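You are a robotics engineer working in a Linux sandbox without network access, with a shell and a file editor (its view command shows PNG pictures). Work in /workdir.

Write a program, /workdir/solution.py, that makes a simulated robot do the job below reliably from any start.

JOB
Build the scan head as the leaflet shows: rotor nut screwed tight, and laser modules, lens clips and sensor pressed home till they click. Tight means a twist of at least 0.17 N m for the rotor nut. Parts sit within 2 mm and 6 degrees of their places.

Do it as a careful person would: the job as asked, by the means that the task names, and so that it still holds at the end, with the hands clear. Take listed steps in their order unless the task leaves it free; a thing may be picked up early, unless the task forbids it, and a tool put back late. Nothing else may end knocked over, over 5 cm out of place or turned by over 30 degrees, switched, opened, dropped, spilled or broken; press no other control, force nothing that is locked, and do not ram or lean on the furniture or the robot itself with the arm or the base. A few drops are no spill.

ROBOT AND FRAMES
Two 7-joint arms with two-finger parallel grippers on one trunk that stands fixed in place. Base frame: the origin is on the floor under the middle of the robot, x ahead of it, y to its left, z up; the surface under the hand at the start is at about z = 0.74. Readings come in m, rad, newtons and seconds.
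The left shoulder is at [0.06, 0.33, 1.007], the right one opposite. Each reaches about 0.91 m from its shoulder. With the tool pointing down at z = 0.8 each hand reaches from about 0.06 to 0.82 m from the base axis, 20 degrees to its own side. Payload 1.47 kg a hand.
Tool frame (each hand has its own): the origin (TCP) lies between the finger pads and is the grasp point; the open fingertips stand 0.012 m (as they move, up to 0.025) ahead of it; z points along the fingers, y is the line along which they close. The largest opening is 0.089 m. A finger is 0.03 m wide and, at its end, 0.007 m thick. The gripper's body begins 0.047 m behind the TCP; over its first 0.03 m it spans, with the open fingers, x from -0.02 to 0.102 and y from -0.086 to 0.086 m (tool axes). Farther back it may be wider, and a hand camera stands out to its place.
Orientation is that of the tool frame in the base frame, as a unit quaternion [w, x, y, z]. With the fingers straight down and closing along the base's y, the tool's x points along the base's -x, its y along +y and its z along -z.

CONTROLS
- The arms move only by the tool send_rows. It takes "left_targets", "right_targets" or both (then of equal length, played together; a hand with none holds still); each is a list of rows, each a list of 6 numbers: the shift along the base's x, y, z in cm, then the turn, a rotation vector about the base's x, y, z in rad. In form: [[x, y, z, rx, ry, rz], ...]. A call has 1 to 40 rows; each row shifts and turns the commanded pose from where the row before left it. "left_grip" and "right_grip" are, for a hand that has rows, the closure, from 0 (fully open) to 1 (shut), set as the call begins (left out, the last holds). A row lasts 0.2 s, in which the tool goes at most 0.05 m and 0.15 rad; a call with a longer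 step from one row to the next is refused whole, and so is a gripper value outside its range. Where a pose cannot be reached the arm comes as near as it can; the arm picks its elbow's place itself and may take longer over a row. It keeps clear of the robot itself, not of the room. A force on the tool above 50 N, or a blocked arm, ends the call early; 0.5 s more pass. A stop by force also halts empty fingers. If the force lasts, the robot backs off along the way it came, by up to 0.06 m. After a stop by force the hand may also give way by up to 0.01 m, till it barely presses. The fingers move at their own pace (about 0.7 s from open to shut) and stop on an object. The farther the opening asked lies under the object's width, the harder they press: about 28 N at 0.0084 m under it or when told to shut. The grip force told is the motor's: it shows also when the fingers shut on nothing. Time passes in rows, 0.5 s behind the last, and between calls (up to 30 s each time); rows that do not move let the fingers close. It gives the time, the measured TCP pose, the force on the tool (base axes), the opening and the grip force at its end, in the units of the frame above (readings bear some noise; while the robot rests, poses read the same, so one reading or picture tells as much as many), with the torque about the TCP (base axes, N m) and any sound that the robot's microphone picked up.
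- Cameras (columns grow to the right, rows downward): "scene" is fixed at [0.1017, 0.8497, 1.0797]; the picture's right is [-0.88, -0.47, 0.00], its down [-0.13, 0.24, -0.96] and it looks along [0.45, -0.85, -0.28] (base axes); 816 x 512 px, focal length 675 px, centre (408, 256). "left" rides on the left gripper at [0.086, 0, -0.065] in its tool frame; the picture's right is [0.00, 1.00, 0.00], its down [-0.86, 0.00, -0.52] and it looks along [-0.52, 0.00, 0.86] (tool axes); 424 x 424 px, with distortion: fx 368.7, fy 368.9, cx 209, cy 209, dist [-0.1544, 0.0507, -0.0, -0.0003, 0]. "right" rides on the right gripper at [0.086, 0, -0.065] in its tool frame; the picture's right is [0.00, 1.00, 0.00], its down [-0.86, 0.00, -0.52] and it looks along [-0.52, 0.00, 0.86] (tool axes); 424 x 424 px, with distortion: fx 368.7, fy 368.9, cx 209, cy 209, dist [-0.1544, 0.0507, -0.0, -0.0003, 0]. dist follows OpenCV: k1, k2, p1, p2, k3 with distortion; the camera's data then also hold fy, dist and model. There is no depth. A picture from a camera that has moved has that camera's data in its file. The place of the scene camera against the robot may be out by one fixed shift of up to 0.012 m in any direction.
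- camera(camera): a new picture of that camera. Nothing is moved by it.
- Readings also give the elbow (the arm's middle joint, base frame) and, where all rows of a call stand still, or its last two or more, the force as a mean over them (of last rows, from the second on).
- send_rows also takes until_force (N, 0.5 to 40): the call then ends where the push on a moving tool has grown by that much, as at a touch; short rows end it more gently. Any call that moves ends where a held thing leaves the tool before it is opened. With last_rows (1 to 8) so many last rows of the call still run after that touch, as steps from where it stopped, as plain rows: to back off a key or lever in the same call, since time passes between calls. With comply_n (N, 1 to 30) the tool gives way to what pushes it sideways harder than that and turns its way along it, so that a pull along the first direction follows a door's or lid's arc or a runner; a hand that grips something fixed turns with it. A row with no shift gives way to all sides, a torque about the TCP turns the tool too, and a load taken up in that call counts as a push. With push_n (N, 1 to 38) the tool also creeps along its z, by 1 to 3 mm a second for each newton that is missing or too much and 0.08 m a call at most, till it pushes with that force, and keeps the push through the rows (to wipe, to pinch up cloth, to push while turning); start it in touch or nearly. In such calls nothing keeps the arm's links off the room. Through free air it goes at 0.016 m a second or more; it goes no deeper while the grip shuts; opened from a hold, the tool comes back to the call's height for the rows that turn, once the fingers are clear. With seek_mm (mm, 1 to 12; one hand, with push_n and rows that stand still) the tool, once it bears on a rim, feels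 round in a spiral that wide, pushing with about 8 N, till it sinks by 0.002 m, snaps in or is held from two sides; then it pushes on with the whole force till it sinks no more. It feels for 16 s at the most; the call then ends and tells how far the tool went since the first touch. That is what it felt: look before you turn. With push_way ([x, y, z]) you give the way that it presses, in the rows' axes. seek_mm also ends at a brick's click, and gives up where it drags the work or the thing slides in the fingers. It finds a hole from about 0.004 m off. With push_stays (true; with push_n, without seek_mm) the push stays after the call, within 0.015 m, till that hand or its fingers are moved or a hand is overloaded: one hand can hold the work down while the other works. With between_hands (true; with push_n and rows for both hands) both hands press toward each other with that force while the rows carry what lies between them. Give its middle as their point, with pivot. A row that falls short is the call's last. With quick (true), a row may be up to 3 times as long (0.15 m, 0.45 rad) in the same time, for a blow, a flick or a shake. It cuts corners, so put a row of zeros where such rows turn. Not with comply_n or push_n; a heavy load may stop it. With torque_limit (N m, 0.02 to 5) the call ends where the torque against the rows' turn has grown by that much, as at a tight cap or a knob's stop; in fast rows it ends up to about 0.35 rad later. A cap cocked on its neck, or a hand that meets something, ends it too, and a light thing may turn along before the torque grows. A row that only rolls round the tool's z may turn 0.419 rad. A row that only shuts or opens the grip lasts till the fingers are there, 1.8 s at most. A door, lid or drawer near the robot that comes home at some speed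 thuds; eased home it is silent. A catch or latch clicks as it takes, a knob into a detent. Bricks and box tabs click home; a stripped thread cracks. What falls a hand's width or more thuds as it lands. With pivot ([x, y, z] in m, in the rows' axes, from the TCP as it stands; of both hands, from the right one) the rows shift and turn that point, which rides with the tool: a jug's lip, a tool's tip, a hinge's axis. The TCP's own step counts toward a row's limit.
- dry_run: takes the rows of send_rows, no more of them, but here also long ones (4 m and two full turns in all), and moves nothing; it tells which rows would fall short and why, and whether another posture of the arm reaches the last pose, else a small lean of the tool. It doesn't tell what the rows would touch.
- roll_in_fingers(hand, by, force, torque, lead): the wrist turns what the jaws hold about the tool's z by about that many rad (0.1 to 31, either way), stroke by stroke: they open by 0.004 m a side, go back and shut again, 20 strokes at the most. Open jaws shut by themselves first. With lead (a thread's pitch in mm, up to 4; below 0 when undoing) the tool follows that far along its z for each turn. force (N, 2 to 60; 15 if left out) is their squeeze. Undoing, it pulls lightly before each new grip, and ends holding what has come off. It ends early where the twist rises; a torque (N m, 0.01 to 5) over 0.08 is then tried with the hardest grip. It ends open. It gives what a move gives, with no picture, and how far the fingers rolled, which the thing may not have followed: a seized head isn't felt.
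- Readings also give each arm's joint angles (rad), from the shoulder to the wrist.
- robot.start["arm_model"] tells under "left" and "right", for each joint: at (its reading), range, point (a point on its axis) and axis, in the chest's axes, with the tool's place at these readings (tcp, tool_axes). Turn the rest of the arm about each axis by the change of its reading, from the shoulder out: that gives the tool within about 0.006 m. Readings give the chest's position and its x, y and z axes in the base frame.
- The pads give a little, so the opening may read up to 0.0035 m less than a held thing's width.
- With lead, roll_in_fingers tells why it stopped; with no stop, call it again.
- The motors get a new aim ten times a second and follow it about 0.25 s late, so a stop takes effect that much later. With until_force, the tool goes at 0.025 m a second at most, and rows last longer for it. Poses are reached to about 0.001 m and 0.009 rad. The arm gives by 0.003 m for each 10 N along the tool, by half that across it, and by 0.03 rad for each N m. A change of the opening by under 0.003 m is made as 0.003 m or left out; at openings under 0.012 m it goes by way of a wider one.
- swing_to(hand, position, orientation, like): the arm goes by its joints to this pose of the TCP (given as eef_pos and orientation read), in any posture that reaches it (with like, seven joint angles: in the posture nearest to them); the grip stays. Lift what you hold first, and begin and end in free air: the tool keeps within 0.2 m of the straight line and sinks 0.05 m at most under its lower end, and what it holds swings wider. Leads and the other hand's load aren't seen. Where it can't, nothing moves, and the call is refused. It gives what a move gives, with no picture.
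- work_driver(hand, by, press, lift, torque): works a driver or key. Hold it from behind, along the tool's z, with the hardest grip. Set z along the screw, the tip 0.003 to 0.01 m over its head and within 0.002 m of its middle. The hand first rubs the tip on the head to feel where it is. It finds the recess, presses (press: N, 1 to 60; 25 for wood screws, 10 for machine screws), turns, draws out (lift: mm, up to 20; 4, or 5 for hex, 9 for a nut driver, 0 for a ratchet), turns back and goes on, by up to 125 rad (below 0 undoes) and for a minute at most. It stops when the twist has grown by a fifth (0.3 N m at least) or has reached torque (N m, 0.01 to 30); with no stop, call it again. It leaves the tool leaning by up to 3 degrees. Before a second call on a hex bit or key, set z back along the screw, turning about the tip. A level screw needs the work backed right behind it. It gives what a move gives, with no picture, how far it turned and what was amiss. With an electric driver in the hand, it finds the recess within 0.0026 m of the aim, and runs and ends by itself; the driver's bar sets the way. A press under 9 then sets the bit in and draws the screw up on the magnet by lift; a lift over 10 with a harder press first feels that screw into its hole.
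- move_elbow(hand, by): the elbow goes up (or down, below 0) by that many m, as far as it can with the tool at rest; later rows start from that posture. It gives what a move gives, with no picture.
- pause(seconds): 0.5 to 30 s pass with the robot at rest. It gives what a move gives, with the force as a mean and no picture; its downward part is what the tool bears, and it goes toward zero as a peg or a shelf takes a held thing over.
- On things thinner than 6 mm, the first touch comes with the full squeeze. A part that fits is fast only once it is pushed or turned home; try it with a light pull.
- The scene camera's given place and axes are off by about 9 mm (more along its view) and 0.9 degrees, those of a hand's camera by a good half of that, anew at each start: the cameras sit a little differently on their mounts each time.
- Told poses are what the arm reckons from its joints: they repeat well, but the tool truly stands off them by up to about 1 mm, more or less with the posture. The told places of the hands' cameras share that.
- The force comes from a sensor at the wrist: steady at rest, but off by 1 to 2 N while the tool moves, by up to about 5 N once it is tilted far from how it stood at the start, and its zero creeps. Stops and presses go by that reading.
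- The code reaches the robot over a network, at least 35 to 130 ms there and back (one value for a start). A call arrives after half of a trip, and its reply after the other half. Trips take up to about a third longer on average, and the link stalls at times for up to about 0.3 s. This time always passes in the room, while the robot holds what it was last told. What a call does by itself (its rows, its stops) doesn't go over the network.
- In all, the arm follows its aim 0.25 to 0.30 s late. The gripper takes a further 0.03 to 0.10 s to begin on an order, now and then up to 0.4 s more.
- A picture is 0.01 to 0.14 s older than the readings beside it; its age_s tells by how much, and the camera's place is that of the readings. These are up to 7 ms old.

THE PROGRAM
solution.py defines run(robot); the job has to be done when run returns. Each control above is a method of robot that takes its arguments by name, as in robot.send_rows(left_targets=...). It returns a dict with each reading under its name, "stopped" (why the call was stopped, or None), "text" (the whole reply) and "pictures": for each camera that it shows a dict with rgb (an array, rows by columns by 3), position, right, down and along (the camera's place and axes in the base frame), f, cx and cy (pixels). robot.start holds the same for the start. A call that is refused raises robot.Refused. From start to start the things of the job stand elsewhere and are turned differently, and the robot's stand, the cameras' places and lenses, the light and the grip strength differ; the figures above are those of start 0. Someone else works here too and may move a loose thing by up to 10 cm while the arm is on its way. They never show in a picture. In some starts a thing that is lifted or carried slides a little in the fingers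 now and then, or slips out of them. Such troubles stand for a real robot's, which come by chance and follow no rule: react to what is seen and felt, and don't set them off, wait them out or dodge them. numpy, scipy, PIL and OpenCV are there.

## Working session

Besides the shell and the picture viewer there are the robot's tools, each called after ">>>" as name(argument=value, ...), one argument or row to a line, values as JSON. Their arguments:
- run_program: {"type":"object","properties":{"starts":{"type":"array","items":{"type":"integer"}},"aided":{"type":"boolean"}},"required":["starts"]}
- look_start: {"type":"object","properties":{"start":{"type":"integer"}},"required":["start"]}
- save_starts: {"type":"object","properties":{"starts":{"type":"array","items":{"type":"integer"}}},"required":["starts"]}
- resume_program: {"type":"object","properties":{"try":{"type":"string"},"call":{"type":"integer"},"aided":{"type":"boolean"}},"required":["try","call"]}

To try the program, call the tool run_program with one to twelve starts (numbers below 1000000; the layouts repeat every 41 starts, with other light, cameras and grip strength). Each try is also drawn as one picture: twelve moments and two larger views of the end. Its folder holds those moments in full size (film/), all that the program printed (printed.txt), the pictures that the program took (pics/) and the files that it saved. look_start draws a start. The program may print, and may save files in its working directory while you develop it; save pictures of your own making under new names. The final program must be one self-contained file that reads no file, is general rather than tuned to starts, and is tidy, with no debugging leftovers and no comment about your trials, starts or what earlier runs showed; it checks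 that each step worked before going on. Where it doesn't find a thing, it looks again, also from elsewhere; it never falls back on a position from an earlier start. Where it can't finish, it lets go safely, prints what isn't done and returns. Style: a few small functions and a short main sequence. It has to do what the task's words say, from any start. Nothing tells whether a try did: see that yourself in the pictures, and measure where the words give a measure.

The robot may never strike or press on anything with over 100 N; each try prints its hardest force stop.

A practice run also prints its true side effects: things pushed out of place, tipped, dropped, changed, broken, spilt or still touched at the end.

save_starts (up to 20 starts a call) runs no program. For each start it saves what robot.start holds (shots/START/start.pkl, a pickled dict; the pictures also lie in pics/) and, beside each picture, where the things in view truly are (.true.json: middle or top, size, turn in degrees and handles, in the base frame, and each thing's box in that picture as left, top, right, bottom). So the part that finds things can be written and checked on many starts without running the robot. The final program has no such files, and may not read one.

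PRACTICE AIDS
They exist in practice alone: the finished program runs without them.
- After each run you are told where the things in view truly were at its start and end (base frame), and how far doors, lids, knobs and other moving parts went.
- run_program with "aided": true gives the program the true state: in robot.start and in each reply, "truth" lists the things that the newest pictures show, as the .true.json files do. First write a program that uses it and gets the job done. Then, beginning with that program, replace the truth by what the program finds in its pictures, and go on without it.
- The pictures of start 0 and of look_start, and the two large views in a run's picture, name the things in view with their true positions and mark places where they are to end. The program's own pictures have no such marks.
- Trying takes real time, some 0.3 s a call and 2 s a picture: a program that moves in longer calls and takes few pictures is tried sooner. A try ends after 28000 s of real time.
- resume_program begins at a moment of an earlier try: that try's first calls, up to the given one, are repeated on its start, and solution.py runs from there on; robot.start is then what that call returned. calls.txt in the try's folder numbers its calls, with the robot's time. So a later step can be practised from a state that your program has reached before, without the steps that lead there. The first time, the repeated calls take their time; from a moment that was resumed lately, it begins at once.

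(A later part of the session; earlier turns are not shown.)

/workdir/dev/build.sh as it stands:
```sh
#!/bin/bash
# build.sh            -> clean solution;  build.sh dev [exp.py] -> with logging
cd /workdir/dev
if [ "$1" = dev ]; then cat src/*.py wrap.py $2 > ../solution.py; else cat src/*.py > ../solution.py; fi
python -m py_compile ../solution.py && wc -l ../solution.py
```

```bash
cd /workdir/dev; cat src/b_shapes.py src/c_sight.py; cat wrap.py; cat x3.py
```

```text
# ---------------------------------------------------------------- shapes

BENCH, PLATE, WHITE, BLACK, RED, METAL, BRASS, SHINY, GREY = range(9)
TONES = np.array([  # colour under the room's amber light: of a side, and of a top
    [(205, 88, 30), (205, 88, 30)], [(190, 80, 35), (255, 190, 95)],
    [(215, 105, 52), (250, 190, 95)], [(50, 12, 14), (85, 25, 22)],
    [(200, 8, 12), (255, 35, 60)], [(220, 115, 45), (220, 115, 45)],
    [(200, 100, 35), (255, 180, 110)], [(140, 140, 255), (255, 255, 255)], [(60, 12, 12), (135, 38, 22)]], float)
UPRIGHT = (0, 2, 1)  # axes for an outline that is drawn in x and z
INK = 0.004          # mm that a flat mark stands out


def prism(outline, low, high, material, axes=(0, 1, 2)):
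    """A convex piece: two rings of corners and a material."""
    rings = np.zeros((2, len(outline), 3))
    rings[..., axes[:2]] = outline
    rings[..., axes[2]] = [[low], [high]]
    return rings * MM, material


def mirrored(*right_half):
    """The outline that has these corners and their mirror images in x."""
    half = np.array(right_half, float)
    return np.vstack([half, half[::-1] * (-1, 1)])


def box(x0, x1, y0, y1, z0, z1, material=BLACK):
    return prism([(x0, y0), (x1, y0), (x1, y1), (x0, y1)], z0, z1, material)


def disc(radius, corners=20, at=(0, 0)):
    angles = np.arange(corners) * 2 * np.pi / corners
    return np.c_[np.cos(angles), np.sin(angles)] * radius + at


def grown(outline, by):
    along = unit(np.roll(outline, -1, 0) - outline)
    out = np.c_[along[:, 1], -along[:, 0]]
    before = np.roll(out, 1, 0)
    return outline + by * (out + before) / (1 + (out * before).sum(1))[:, None]


def placed(pieces, T):
    return [(apply(T, rings), material) for rings, material in pieces]


def wall(inner, outer, height, material):
    return [prism([inner[i - 1], outer[i - 1], outer[i], inner[i]], 0, height, material) for i in range(len(inner))]


class Model:
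    """Convex pieces, kept as planes (to cast rays) and as points along their edges."""

    def __init__(self, pieces, spacing=1.5 * MM):
        self.materials = np.array([material for _, material in pieces])
        self.middles = np.array([rings.mean((0, 1)) for rings, _ in pieces])
        self.radii = np.array([norm(r - r.mean((0, 1)), axis=2).max() for r, _ in pieces])
        self.hulls = [rings.reshape(-1, 3) for rings, _ in pieces]
        self.corners = np.vstack(self.hulls)
        self.planes, starts, ends = [], [], []
        for middle, ((a, b), _) in zip(self.middles, pieces):
            cap = np.cross(a[1] - a[0], a[2] - a[0])
            normals = unit(np.vstack([np.cross(np.roll(a, -1, 0) - a, b - a), cap, cap]))
            on = np.vstack([a, a[0], b[0]])
            normals *= np.sign(((on - middle) * normals).sum(1))[:, None]
            self.planes.append(np.c_[normals, (normals * on).sum(1)])
            starts += [a, b, a]
            ends += [np.roll(a, -1, 0), np.roll(b, -1, 0), b]
        starts, runs = np.vstack(starts), np.vstack(ends) - np.vstack(starts)
        counts = (norm(runs, axis=1) / spacing + 0.6).astype(int)
        edge = np.repeat(np.arange(len(runs)), counts)
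        share = (np.arange(len(edge)) - (np.cumsum(counts) - counts)[edge] + 0.5) / counts[edge]
        self.points = starts[edge] + runs[edge] * share[:, None]
        self.tangents = unit(runs[edge])


MIRROR_FOOT = mirrored((14, -6), (8, 6))
COLLIMATOR_FOOT = mirrored((12, -6), (12, 6))
LASER_FOOT = mirrored((10, -20), (10, 10.5), (5, 20))
SENSOR_FOOT = mirrored((9, -9), (9, 3), (3, 9))
LENS_BULGE = [(side * x, side * (6.9 + 5 * (1 - (x / 27.8) ** 2)))
              for side in (-1, 1) for x in np.linspace(-27.8, 27.8, 9)]
COLUMNS, SPINDLE = (-135, -85, -35, 15), (105, 62)
BENCH_Z, PLATE_THICKNESS = 0.74, 14 * MM


def seat(x, y, z=0, degrees=0):
    return pose(np.array([x, y, z]) * MM) @ spin(degrees)


@dataclass(eq=False)
class Kind:
    """A sort of part. Its frame stands in the middle of its foot, z up."""
    name: str
    solids: list       # what the fingers meet
    marks: list        # what only shows
    seats: list        # its places on the plate
    folds: int         # how many turns about z look the same
    rests: list        # the directions that are up when it is laid out
    falls: list        # others that can be up after a fall
    grips: list        # lines to shut the fingers along, those good for fitting first
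    fitting: int       # how many of the grips are good for fitting
    bare: float        # mm of its foot that the fingers leave free while fitting
    entry: float       # mm above its place at which it meets the rim or the shaft
    clicks: bool = False

    def __post_init__(self):
        pieces, body, material = self.solids + self.marks, Model(self.solids, MM), self.solids[0][1]
        self.model, self.coarse = Model(pieces), Model(pieces, 3 * MM)
        self.colour = {SHINY: WHITE, GREY: BLACK}.get(material, material)
        self.body, self.outline = body.corners, np.vstack([body.corners, body.points])
        self.middle = (self.body.min(0) + self.body.max(0)) / 2
        self.radius = norm(self.body - self.middle, axis=1).max()

    def resting(self, up, x, y, degrees):
        """Its pose on the bench, with its middle over x, y."""
        R = rot(Z * np.radians(degrees)) @ align(up, Z)
        return pose([x, y, BENCH_Z - (self.body @ up).min()] - R @ self.middle * (1, 1, 0), R)

    def lies(self, x, y, fallen):
        """Its poses on the bench over x, y, a small turn apart; with those after a fall, if asked."""
        return [self.resting(up, x, y, degrees) for up in self.rests + self.falls * fallen
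                for degrees in np.arange(0, 360 / self.folds if up[2] else 360, np.degrees(0.0045 / self.radius))]

    def settled(self, T):
        """The pose in which it rests on the bare bench, if there is one close to this; else None."""
        up, middle = max(self.rests + self.falls, key=lambda up: up @ T[2, :3]), apply(T, self.middle)
        turn = rotvec(align(T[:3, :3] @ up, Z) @ T[:3, :3] @ align(up, Z).T)
        flat = self.resting(up, *middle[:2], np.degrees(turn[2]))
        return flat if up @ T[2, :3] > 0.994 and norm(apply(flat, self.middle) - middle) < 3 * MM else None

    def holds_point(self, T, point):
        """Whether in this pose a point lies within its box."""
        return (abs(apply(inv(T), point) - self.middle) < np.ptp(self.body, axis=0) / 2 + 2 * MM).all()

    def alike(self, A, B, within):
        """Whether two poses of it look the same."""
        return cdist(apply(A, self.model.corners), apply(B, self.model.corners)).min(1).max() < within


MIRROR = Kind(
    "beam mirror", [prism(MIRROR_FOOT, 0, 34, WHITE)],
    [box(-10.9, 10.9, -5, -2.8, 34, 34.5), box(-10.7, 10.7, -6.4, -6, 10.7, 31.1),
     box(-9.2, 9.2, -6.4 - INK, -6, 12.2, 29.6, METAL),
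     *[prism(disc(2.3, 8, (x, 24.5)), 6, 6.6, BLACK, UPRIGHT) for x in (-4, 4)]],
    [seat(x, 45, 0, 45) for x in COLUMNS], 1, [Z], [-Z, Y, -Y, X, -X, unit(2 * X - Y), unit(-2 * X - Y)], [Y, X, Z], 1, 17, 7)
COLLIMATOR = Kind(
    "collimator lens", [prism(mirrored((12, 0), (12, 31.2), (11.2, 32)), -6, 6, BLACK, UPRIGHT),
                        *[prism(disc(8.9, 16, (0, 22)), s * 6, s * 6.9, METAL, UPRIGHT) for s in (-1, 1)]], [],
    [seat(x, -10) for x in COLUMNS], 2, [Z], [-Z, Y, X], [X, Y, Z], 1, 16, 7)
LASER = Kind(
    "laser module", [prism(LASER_FOOT, 0, 30, RED), prism(disc(4, 16, (0, 20)), 20, 22.8, RED, UPRIGHT)],
    [box(-7.9, 7.9, -15.1, 6.8, 29, 30 + INK, WHITE), prism([(-7.2, -7), (7.2, -7), (0, 5.8)], 29, 30 + 2 * INK, BLACK),
     prism(disc(4, 16, (0, 20)), 22.8, 22.8 + INK, BRASS, UPRIGHT), prism(disc(2, 8, (0, 20)), 22, 22.8 + 2 * INK, BLACK, UPRIGHT)],
    [seat(x, -70) for x in COLUMNS], 1, [Z, X, -X], [-Z, Y], [X, Z], 1, 14, 7, True)
FACETS = [rot(Z * np.pi / 8 * k) @ X for k in (1, 3, 5, 7)]
POLYGON = Kind(
    "polygon mirror", [prism(disc(27, 8), 0, 12, SHINY)],
    [prism(disc(18.9, 32), -INK, 12 + INK, WHITE), prism(disc(4.5, 16), -2 * INK, 12 + 2 * INK, BLACK)],
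    [seat(*SPINDLE, 13.5)], 8, [Z], FACETS[:1], FACETS + [Z], 4, 2, 32)
AROUND = [rot(Z * np.pi / 6 * k) @ X for k in range(6)]
RING = Kind(
    "clamp ring", wall(disc(4.4, 24), disc(13.1, 24), 7.7, GREY), [],
    [seat(*SPINDLE, 25.5)], 12, [Z], [X], AROUND + [Z], 6, 1.5, 20)
NUT = Kind(
    "rotor nut", [prism(disc(11.7, 24), 0, 16, WHITE)], [prism(disc(4.5, 16), -INK, 16 + INK, BLACK)],
    [seat(*SPINDLE, 33.5)], 12, [Z], [X], AROUND + [Z], 6, 3, 12)
LENS = Kind(
    "long scan lens", [box(-45, 45, -6.9, 6.9, 0, 26, WHITE), prism(LENS_BULGE, 0, 26, WHITE)], [],
    [seat(100, -22)], 2, [Z], [Y, X], [Y, Z], 1, 9, 25.6)
CLIP = Kind(
    "lens clip", [box(-6.9, 6.9, -14.9, 14.9, 14.3, 17.8, RED), *[box(-6.9, 6.9, s * 11.7, s * 14.9, 0, 14.3, RED) for s in (-1, 1)]], [],
    [seat(x, -22, 12.1) for x in (60, 140)], 2, [Z, X], [-Z, Y], [Y, X], 1, 11.7, 13.5, True)
SENSOR = Kind(
    "sensor", [prism(SENSOR_FOOT, 0, 30, WHITE)],
    [box(-1.9, 1.9, 9, 9.3, 12.8, 26), prism([(-4.9, -5), (4.9, -5), (0, 5.7)], 29, 30 + INK, BLACK)],
    [seat(143, -82)], 1, [Z, X, -X], [-Z, Y, -Y, unit(X - Y), unit(-X - Y)], [X, Y, Z], 2, 14, 7, True)
KINDS = [MIRROR, COLLIMATOR, LASER, POLYGON, RING, NUT, LENS, CLIP, SENSOR]  # the leaflet's order
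UNFASTENED = (MIRROR, COLLIMATOR)                                            # these only stand in their sockets


def fittings():
    """What stands on the bare plate: the spindle, the sockets and the brackets of the long lens."""
    pieces = [prism(disc(19.9, 32, SPINDLE), 0, 13.4, BLACK), prism(disc(4, 12, SPINDLE), 13.4, 45.5, METAL)]
    for kind, foot in ((MIRROR, MIRROR_FOOT), (COLLIMATOR, COLLIMATOR_FOOT),
                       (LASER, LASER_FOOT), (SENSOR, SENSOR_FOOT)):
        for place in kind.seats:
            pieces += placed(wall(grown(foot, 0.43), grown(foot, 3.8), 7, BLACK), place)
    bracket = [box(45.45, 50.3, -11.4, 11.4, 0, 25.6)]
    for s in (-1, 1):
        bracket += [box(29.7, 50.3, s * 7.3, s * 11.4, 0, 25.6),
                    *[box(x, x + 2.7, s * 11.4, s * 14.2, 0, 22.8) for x in (29.7, 47.6)]]
    return pieces + placed(bracket, LENS.seats[0]) + placed(bracket, LENS.seats[0] @ spin(180))


BASE_PLATE = Model([box(-164.2, 164.2, -104.2, 104.2, -14, 0, PLATE), *fittings()], 2 * MM)


def leaning_card(x0, x1, y):
    """The room that a leaflet on its stand takes, in slices, from its lower edge back."""
    return [box(x0, x1, y + d, y + d + 10, -14, min(1.75 * d + 8, 255)) for d in range(0, 170, 10)]


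LEAFLET = Model(leaning_card(-215, 215, -2), 1)
FURNITURE = Model([  # what stands fixed round the plate: a tray, a rig, another leaflet, the next table's work
    box(368, 492, -62, 62, -14, 22), box(512, 800, -100, 100, -14, 250), *leaning_card(365, 800, 190),
    box(-540, -460, -40, 170, -14, 50), box(-800, -540, -200, 400, -14, 200)], 1)


def fingertip(width):
    """How far ahead of the TCP the fingers end at this opening."""
    return np.sqrt(0.055 ** 2 - (width - 0.018) ** 2 / 4) - 0.030


def hand_pieces(width, gap=0):
    """Boxes round the fingers, as they open from this width by a gap a side, and round the rest of the hand."""
    shut, w, tip = width / MM / 2, (width / 2 + gap) / MM, fingertip(width) / MM
    fingers = [box(-16, 16, side * shut, side * (w + thickness), tip - back, tip - front)
               for side in (-1, 1) for thickness, front, back in ((7.5, 0, 6), (11, 5, 13), (14, 12, 45))]
    return fingers, [box(-18, 18, -w - 24, w + 24, -60, tip - 40), box(-20, 20, -w - 42, w + 42, -100, tip - 54),
                     box(-38, 38, -54, 54, -150, -77), box(62, 103, -22, 22, -88, -47),
                     box(30, 80, -12, 12, -135, -62), box(-50, 50, -50, 50, -290, -150)]


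# ---------------------------------------------------------------- sight

GAMMA = 2.2


def cast(eye, rays, scene):
    """The depth and the colour that each ray meets in a list of (model, pose)."""
    depth, colour = np.full(len(rays), np.inf), np.tile(TONES[BENCH, 0], (len(rays), 1))
    axis = unit(rays.sum(0))
    fan = norm(rays - axis, axis=1).max(initial=0)
    for model, T in scene:
        origin = (eye - T[:3, 3]) @ T[:3, :3]
        to = model.middles - origin
        far = norm(to, axis=1)
        aside = norm(to - far[:, None] * (axis @ T[:3, :3]), axis=1)
        for piece in np.flatnonzero(aside < 1.2 * model.radii + fan * far):
            ray = np.flatnonzero((rays @ (T[:3, :3] @ to[piece])) ** 2 > far[piece] ** 2 - model.radii[piece] ** 2)
            if len(ray):
                planes, (side, top) = model.planes[piece], TONES[model.materials[piece]]
                normals = planes[:, :3] @ T[:3, :3].T
                slope = normals @ rays[ray].T + 1e-12
                t = (planes[:, 3] - planes[:, :3] @ origin)[:, None] / slope
                entering = np.where(slope < 0, t, -np.inf)
                first, last = entering.max(0), np.where(slope > 0, t, np.inf).min(0)
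                hit = (first > 0) & (first < np.minimum(last, depth[ray]))
                up = np.maximum(normals[entering[:, hit].argmax(0), 2:], 0)
                depth[ray[hit]], colour[ray[hit]] = first[hit], side + up * (top - side)
    return depth, colour


def sample(image, pixels, smooth=cv2.INTER_LINEAR):
    return cv2.remap(image, np.asarray(pixels, np.float32), None, smooth, borderMode=cv2.BORDER_REPLICATE)


def bench_colour(rgb):
    """The commonest of these colours that isn't as pale as the plate or the leaflet."""
    greens = np.linspace(45, 125, 41)
    votes = np.exp(-np.square((rgb[:, 1, None] - greens) / 8)).sum(0)
    return np.median(rgb[abs(rgb[:, 1] - greens[votes.argmax()]) < 15], axis=0)


class View:
    """A hand camera's picture, free of distortion, with the camera's pose T."""
    SIZE, CENTRE = 464, 231.5

    def __init__(self, picture, width, correction, side=None):
        self.side, self.f = side, picture["f"]
        lens = np.array([[self.f, 0, picture["cx"]], [0, picture["fy"], picture["cy"]], [0, 0, 1]])
        ideal = np.array([[self.f, 0, self.CENTRE], [0, self.f, self.CENTRE], [0, 0, 1]])
        source = cv2.initUndistortRectifyMap(lens, np.array(picture["dist"], float), None, ideal,
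                                             (self.SIZE, self.SIZE), cv2.CV_32FC2)[0]
        light = sample((picture["rgb"].astype(np.float32) / 255) ** GAMMA, source, cv2.INTER_CUBIC)
        axes = np.array([picture["right"], picture["down"], picture["along"]]).T
        self.told = pose(picture["position"], rot(rotvec(axes)))
        self.tool, self.T = self.told @ inv(MOUNT), self.told @ correction
        self.fingers = (Model(hand_pieces(width)[0], 1), self.tool)
        self.valid = ((source > 2) & (source < len(picture["rgb"]) - 3)).all(2).astype(np.uint8)
        self.open = self.clear_of([])
        rgb = 255 * cv2.GaussianBlur(np.maximum(light, 0), (0, 0), 0.6) ** (1 / GAMMA)
        bench = bench_colour(rgb[self.open > 0][::13])
< truncated lines 286-306 >
...oints, shifts):
        """The pixel on which each of the points falls with each of the shifts."""
        points, shifts = (np.float32(v @ self.T[:3, :3]).T.copy() for v in (points - self.eye, shifts))
        seen = points[:, :, None] + shifts[:, None]
        return cv2.merge(list(seen[:2] * (np.float32(self.f) / np.maximum(seen[2], 0.01)) + self.CENTRE))

    def shows(self, points, mask):
        """For each point, whether it falls on a set pixel of the mask."""
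        u, v = np.moveaxis(np.clip(self.project(points) + 0.5, 0, self.SIZE - 1).astype(int), -1, 0)
        return mask[v, u] > 0

    def slopes(self, distance):
        """The slopes of the colours along the rows and columns, blurred by about a mm at that distance."""
        blur = max(round(self.f * MM / distance), 1)
        if blur not in self.blurred:
            soft = cv2.GaussianBlur(self.rgb, (0, 0), blur)
            self.blurred[blur] = np.dstack(np.gradient(soft, axis=(1, 0))) * np.float32(np.hypot(blur, 1.2) / 18)
        return self.blurred[blur]

    def edges(self, model, T, others):
        """The model's edge points that should show: each with its way across the edge, the change
        of colour there, and whether it is shiny, so that the change may go either way."""
        points = apply(T, model.points)
        across = np.cross(unit(points - self.eye), model.tangents @ T[:3, :3].T)
        keep = self.shows(points, self.valid) & (norm(across, axis=1) > 0.3) & (points[:, 2] > BENCH_Z + 2 * MM)
        points, across = points[keep], unit(across[keep])
        rays = unit(points - self.eye) + across * np.array([-1.6, -0.03, 0.03, 1.6])[:, None, None] / self.f
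        depth, colour = cast(self.eye, unit(rays).reshape(-1, 3), [(model, T), self.fingers, *others])
        steps = np.diff(colour.reshape(4, -1, 3), axis=0)
        before, step, after = norm(steps, axis=2)
        keep = abs(depth.reshape(4, -1)[1:3].min(0) - norm(points - self.eye, axis=1)) < 0.5 * MM
        keep &= (step > 45) & (np.maximum(before, after) < 0.45 * step)
        shiny = (colour[:, 2] > 254).reshape(4, -1).any(0)[keep, None]
        hue = unit(np.where(shiny, (2, 2, 1), steps[1, keep]))
        return apply(inv(T), points[keep]), across[keep] @ T[:3, :3], hue, shiny

    def match(self, T, edges, reach):
        """For each edge point: how its place goes with a nudge to T, how far off it is seen, how clearly."""
        points, across, hue = apply(T, edges[0]), edges[1] @ T[:3, :3].T, edges[2][..., None]
        if not len(points):
            return np.zeros((0, 6)), np.zeros(0), np.zeros(0)
        plane = across @ self.T[:3, :2]
        normal, steps = unit(plane)[:, None], np.arange(-reach - 1, reach + 1.01, 0.5)
        line = self.project(points)[:, None] + normal * steps[:, None]
        profile = sum(sample(self.light, line + k * normal[..., ::-1] * (1, -1), cv2.INTER_CUBIC) for k in (-1, 0, 1)) / 3
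        profile /= np.sqrt(profile.mean(1, keepdims=True) + 0.01)
        rise = ((profile[:, 2:] - profile[:, :-2]) @ hue)[..., 0]
        rise = np.where(edges[3], abs(rise), rise)
        left, middle, right, steps = rise[:, :-2], rise[:, 1:-1], rise[:, 2:], steps[2:-2]
        peaks = middle * ((middle >= left) & (middle > right))
        best = np.arange(len(points)), (peaks * np.exp(-0.5 * (steps / reach) ** 2)).argmax(1)
        bend = np.minimum(left[best] + right[best] - 2 * middle[best], -1e-9)
        distance = steps[best[1]] + 0.5 * np.clip((left[best] - right[best]) / bend / 2, -1, 1)
        slope = across * (self.f / ((points - self.eye) @ self.T[:3, 2]) / norm(plane, axis=1))[:, None]
        return np.c_[slope, np.cross(points - T[:3, 3], slope)], distance, np.clip((peaks[best] - 0.015) / 0.045, 0, 1)


@dataclass
class Fit:
    T: np.ndarray
    doubt: np.ndarray  # the covariance of a nudge to T
    expected: int      # how many edge points should show
    share: float       # the share of them that does

    @property
    def evidence(self):
        return np.sqrt(self.expected) * (self.share - 0.4)


def fit(model, T, views, others, spread, reaches=(5, 3, 2), axes=np.eye(3)):
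    """Lays a model's edges on those in the pictures; T may be off by spread, along and about the axes."""
    frame, start = np.kron(np.eye(2), axes), T
    prior = frame @ np.diag(1 / np.square(spread)) @ frame.T
    for count, reach in enumerate(reaches):
        if count % 3 == 0:
            edges = [view.edges(model, T, others) for view in views]
        matches = [view.match(T, its_edges, reach) for view, its_edges in zip(views, edges)]
        slopes, distances, clarity = map(np.concatenate, zip(*matches))
        step = np.zeros(6)
        for tolerance in np.geomspace(reach / 2, reach / 6, 5):
            weighted = slopes.T * clarity / (1 + ((distances - slopes @ step) / tolerance) ** 2)
            doubt = inv(weighted @ slopes + prior)
            step = doubt @ (weighted @ distances + prior @ offset(start, T))
        T = nudged(T, step)
    found = clarity @ (abs(distances - slopes @ step) < 1)
    return Fit(T, doubt, len(clarity), found / max(len(clarity), 1))


def spread(level, height, tilt, turn):
    """Six doubts from mm across and along z, and degrees of tilt and of turn."""
    return np.r_[np.array([level, level, height]) * MM, np.radians([tilt, tilt, turn])]


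def calibrated(sightings, plate):
    """The camera's true seat on the hand and the plate's pose, from (view, fit of the plate) pairs."""
    arm_noise = np.diag(np.square(spread(0.4, 0.4, 0.08, 0.08)))
    plate = pose([*plate[:2, 3], BENCH_Z + PLATE_THICKNESS], align(plate[:3, 2], Z) @ plate[:3, :3])

    def misfit(x):
        correction, moved = nudged(np.eye(4), x[:6]), nudged(plate, x[6:])
        return np.concatenate([x / np.r_[spread(6, 6, 0.6, 0.6), spread(30, 1, 0.05, 5)]] + [
            np.linalg.solve(np.linalg.cholesky(found.doubt + arm_noise),
                            offset(view.told @ correction @ inv(view.T) @ found.T, moved))
            for view, found in sightings])

    x = least_squares(misfit, np.zeros(12), x_scale=MM).x
    return nudged(np.eye(4), x[:6]), nudged(plate, x[6:])


# ================================================================ DEV ONLY
import pickle as _pk, time as _tm, traceback as _tb, os as _os
np.set_printoptions(precision=2, suppress=True, linewidth=200)
_LOG = open('log.txt', 'w');  _T0 = _tm.time(); _C0 = _tm.process_time()
class _Ev:
    f = open('events.pkl', 'wb')
    def append(s, e): _pk.dump(e, s.f); s.f.flush()
_EV = _Ev()
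class _S: n = 0; depth = 0; bench = None; arms = None; clock = 0; truth = None; pic = None
def log(*a): print(' ' * _S.depth, *a, file=_LOG, flush=True)
def _mm(A, B):
    o = offset(A, B); return np.r_[o[:3] * 1e3, np.degrees(o[3:])]
class _Proxy:
    def __init__(s, r): s.r = r; s.start = r.start; s.Refused = r.Refused
    def __getattr__(s, name):
        def call(**k):
            try: r = getattr(s.r, name)(**k)
            except s.r.Refused as e:
                _S.n += 1; _EV.append(dict(n=_S.n, call='refused')); log(f'#{_S.n} {name} REFUSED {e}', {a: np.round(b, 3).tolist() if a != 'hand' else b for a, b in k.items()}, 'from', [a.reading('joint angles') for a in _S.arms or () if a.side == k.get('hand')]); raise
            _S.n += 1; side = k.get('hand') or k.get('camera') or ('left' if 'left_targets' in k else 'right')
            if name == 'camera':
                _S.pic = _S.n; _EV.append(dict(n=_S.n, call=name, side=side, pic=dict(r['pictures'][side]), truth=r.get('truth'), arm=[dict(width=a.width, correction=a.correction) for a in _S.arms or () if a.side == side]))
                if r.get('truth') is not None: _S.truth = r['truth']
                return r
            if name == 'dry_run': return r
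            _S.clock = r.get('clock', _S.clock)
            _EV.append(dict(n=_S.n, call=name, side=side, args=k, reply={a: b for a, b in r.items() if a not in ('pictures',)}))
            extra = {a: b for a, b in k.items() if not a.endswith('targets') and a not in ('hand', 'position', 'orientation', 'like')}
            tail = [l for l in r['text'].split('\n') if l.strip() and not l.startswith(('left_', 'right_', 'clock', 'chest', 'truth', 'stopped', 'left joints', 'right joints'))]
            extra = {a: round(b, 2) if isinstance(b, float) else b for a, b in extra.items()}
            if name != 'swing_to' and (extra or tail) or r['stopped']:
                log(f"#{_S.n} {name[:4]} {side[0]} {len(k.get(side + '_targets', []))} {extra or ''} t={_S.clock:.0f} p={np.array(r[side + '_eef_pos']) * 1e3} F={np.array(r[side + '_contact_force'])} M={np.array(r[side + '_wrist_torque'])} w={r[side + '_width'] * 1e3:.1f}",
                    f"STOP {r['stopped'].split(': ', 1)[-1].split('; the commanded')[0]}" if r['stopped'] else '', ' | '.join(tail)[:500])
            return r
        return call
def _trace(name, after=None):
    f = globals()[name]
    def g(*a, **k):
        what = [x.kind.name if isinstance(x, Part) else x.name if isinstance(x, Kind) else x.side if isinstance(x, Arm) else None for x in a]
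        log(f'> {name} {[w for w in what if w]} n={_S.n} real={_tm.time() - _T0:.0f} cpu={_tm.process_time() - _C0:.0f}'); _S.depth += 1
        try:
            r = f(*a, **k)
            if after: after(r, *a, **k)
            return r
        except Trouble as e:
            log('TROUBLE', name, e); raise
        finally: _S.depth -= 1
    globals()[name] = g
_fit = fit
def fit(model, T, views, others, *a, **k):
    r = _fit(model, T, views, others, *a, **k)
    import sys
    caller = sys._getframe(1).f_code.co_name
    if caller not in ('<listcomp>', 'fallen_poses', 'guesses', 'notice', '<genexpr>', 'weighed'):
        kind = next((K for K in KINDS if K.model is model), None); true = ''
        if kind and _S.truth:
            c = apply(T, kind.middle); t = min(_S.truth, key=lambda t: norm(c - t['centre']))
            if norm(c - t['centre']) < 0.03: true = f"truth-prior={(t['centre'] - c) * 1e3} tilt={t['tilt']} yaw={t['yaw']}"
        log(f'fit[{caller}] pic#{_S.pic} share={r.share:.2f}/{r.expected} moved={_mm(r.T, T)} {true}')
        names = {id(K.model): K.name for K in KINDS}; names[id(BASE_PLATE)] = 'plate'
        _EV.append(dict(n=_S.n, call='fit', caller=caller, pic=_S.pic, pics=[v.dev_pic for v in views], model=names[id(model)], T0=T, T=r.T, doubt=r.doubt, share=r.share, cam=views[-1].T, told=views[-1].told,
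                        width=views[-1].dev_width, others=[(names[id(m)], P) for m, P in others], args=a))
    return r
_vi = View.__init__
def _vinit(s, picture, width, correction, side): _vi(s, picture, width, correction, side); s.dev_width = width; s.dev_pic = _S.pic
View.__init__ = _vinit
def _state():
    b = _S.bench
    return dict(n=_S.n, plate=b.plate, leaflets=b.leaflets, parts=[{**vars(p), 'kind': KINDS.index(p.kind)} for p in b.parts], start=_S.start,
                arms=[dict(correction=a.correction, parked=a.parked, aim=a.aim, reply={k: v for k, v in a.reply.items() if k != 'pictures'}) for a in _S.arms])
_STATES = {}
def _keep(*a, **k):
    _STATES[_S.n] = _state(); log('state kept at call', _S.n)
def _restore(robot, path, n):
    st = _pk.load(open(path, 'rb'))[n]; robot.start = st['start']; _S.start = st['start']; _S.n = n
    arms = Arm(robot, 'left'), Arm(robot, 'right'); arms[0].other, arms[1].other = arms[1], arms[0]
    for a, d in zip(arms, st['arms']): vars(a).update(d)
    b = Bench(st['plate']); b.leaflets = st['leaflets']
    for d in st['parts']:
        p = Part(KINDS[d['kind']], d['T']); vars(p).update({k: v for k, v in d.items() if k not in ('kind', 'evidence')}); b.parts.append(p)
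    _S.arms, _S.bench = arms, b
    return arms, b
_survey = survey
def survey(arms, bench):
    _S.arms, _S.bench = arms, bench; _survey(arms, bench); log('found', [len(bench.loose(k)) for k in KINDS]); _keep()
def _step(r, arms, bench, part):
    if not r: return log('step None')
    lean = lambda T: round(np.degrees(np.arccos(-(T @ r.hold.G)[2, 2].clip(-1))))
    log('step', r and (r.arm.side, 'lean', lean(part.T), lean(r.goal), 'w', float(r.hold.width), 'place', r.place, round(float(r.hold.cost), 2), f'at {part.middle * 1e3} up {part.T[2, :3]} to {r.goal[:3, 3] * 1e3}'))
for _n in ('inspect', 'pick', 'put_in', 'set_down', 'search', 'screw', 'review', 'making_room', 'recover', 'bring_in'):
    if _n in globals(): _trace(_n)
_trace('install', _keep); _trace('next_step', _step); _trace('way_out', _step)
def _hunted(r, arms, bench, kind, spot, reach):
    t = r and _S.truth and min(_S.truth, key=lambda t: norm(r.middle - t['centre']))
    log('HUNT', kind.name, reach, r and (r.middle * 1e3, r.T[2, :3], r.perched), t and ((r.middle - t['centre']) * 1e3, t['tilt']))
_trace('hunt', _hunted)
_fp = fallen_poses
def fallen_poses(*a):
    r = _fp(*a); log(f'fallen views={len(a[0])} ev={r[0].evidence:.1f} {r[1].evidence:.1f} share={r[0].share:.2f}'); return r
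_sr = sits_right
def sits_right(*a):
    r = _sr(*a)
    if not r: log('NOTRIGHT', a[0].kind.name, len(a[1]))
    return r
_line_up = line_up
def line_up(arm, bench, place):
    r = _line_up(arm, bench, place); c = apply(arm.tool @ arm.load.T, arm.load.part.kind.middle)
    t = _S.truth and min(_S.truth, key=lambda t: norm(c - t['centre']))
    if t and norm(c - t['centre']) < 0.02: log('SLIDE', arm.load.part.kind.name, 'tool frame', (t['centre'] - c) @ arm.tool[:3, :3] * 1e3, 'tilt', t['tilt'])
    return r
_lose = Bench.lose
def _dlose(s, part): log('LOSE', part.kind.name, part.middle * 1e3); _lose(s, part)
Bench.lose = _dlose
_run = run
def run(robot):
    robot = _Proxy(robot); _S.start = {k: v for k, v in robot.start.items() if k not in ('pictures', 'truth')}
    try:
        globals().get('experiment', _run)(robot)
    except Exception:
        log(_tb.format_exc()[-700:]); print(_tb.format_exc()[-100:])
    finally:
        log(f'END n={_S.n} t={_S.clock} real={_tm.time() - _T0:.0f} cpu={_tm.process_time() - _C0:.0f}')
        if _S.bench: print('seated', [sum(p.kind is k and p.place is not None for p in _S.bench.parts) for k in KINDS], 'real', round(_tm.time() - _T0))
        _pk.dump(_STATES, open('states.pkl', 'wb'))
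_swing = Arm.swing
_rng = None
_left = {}
def _dropping(arm, goal, joints):
    global _rng
    _rng = _rng or np.random.default_rng(int(_S.bench.plate[0, 3] * 1e7) if _S.bench else 0)
    stopped = _swing(arm, goal, joints)
    if arm.load and not stopped:
        kind = arm.load.part.kind; early = KINDS.index(kind) < 3
        if _rng.random() < (0.07 if early else 0.3) and _left.setdefault(kind, 1):
            _left[kind] -= 1
            log('INJECT drop', kind.name, (arm.tool @ arm.load.T)[:3, 3] * 1e3)
            way = np.r_[_rng.normal(0, .005, 2), 0]
            arm.move(*[pose(way * k) @ arm.aim for k in (1, 2)], **{arm.side + '_grip': float(max(0, 1 - (arm.width + .012) / OPEN))})
            return 'injected drop'
    return stopped
Arm.swing = _dropping
```

```bash
cd /workdir/dev; . ./env.sh; ./build.sh dev; rm -rf src_028; cp -r src src_028; ls /workdir/runs | tail -20
```

```text
1657 ../solution.py
026_start33
026_start34
026_start35
026_start36
026_start37
026_start38
026_start39
026_start41
026_start42
026_start43
026_start44
026_start45
027_start46
027_start47
027_start48
027_start49
027_start50
027_start51
027_start52
027_start82
```

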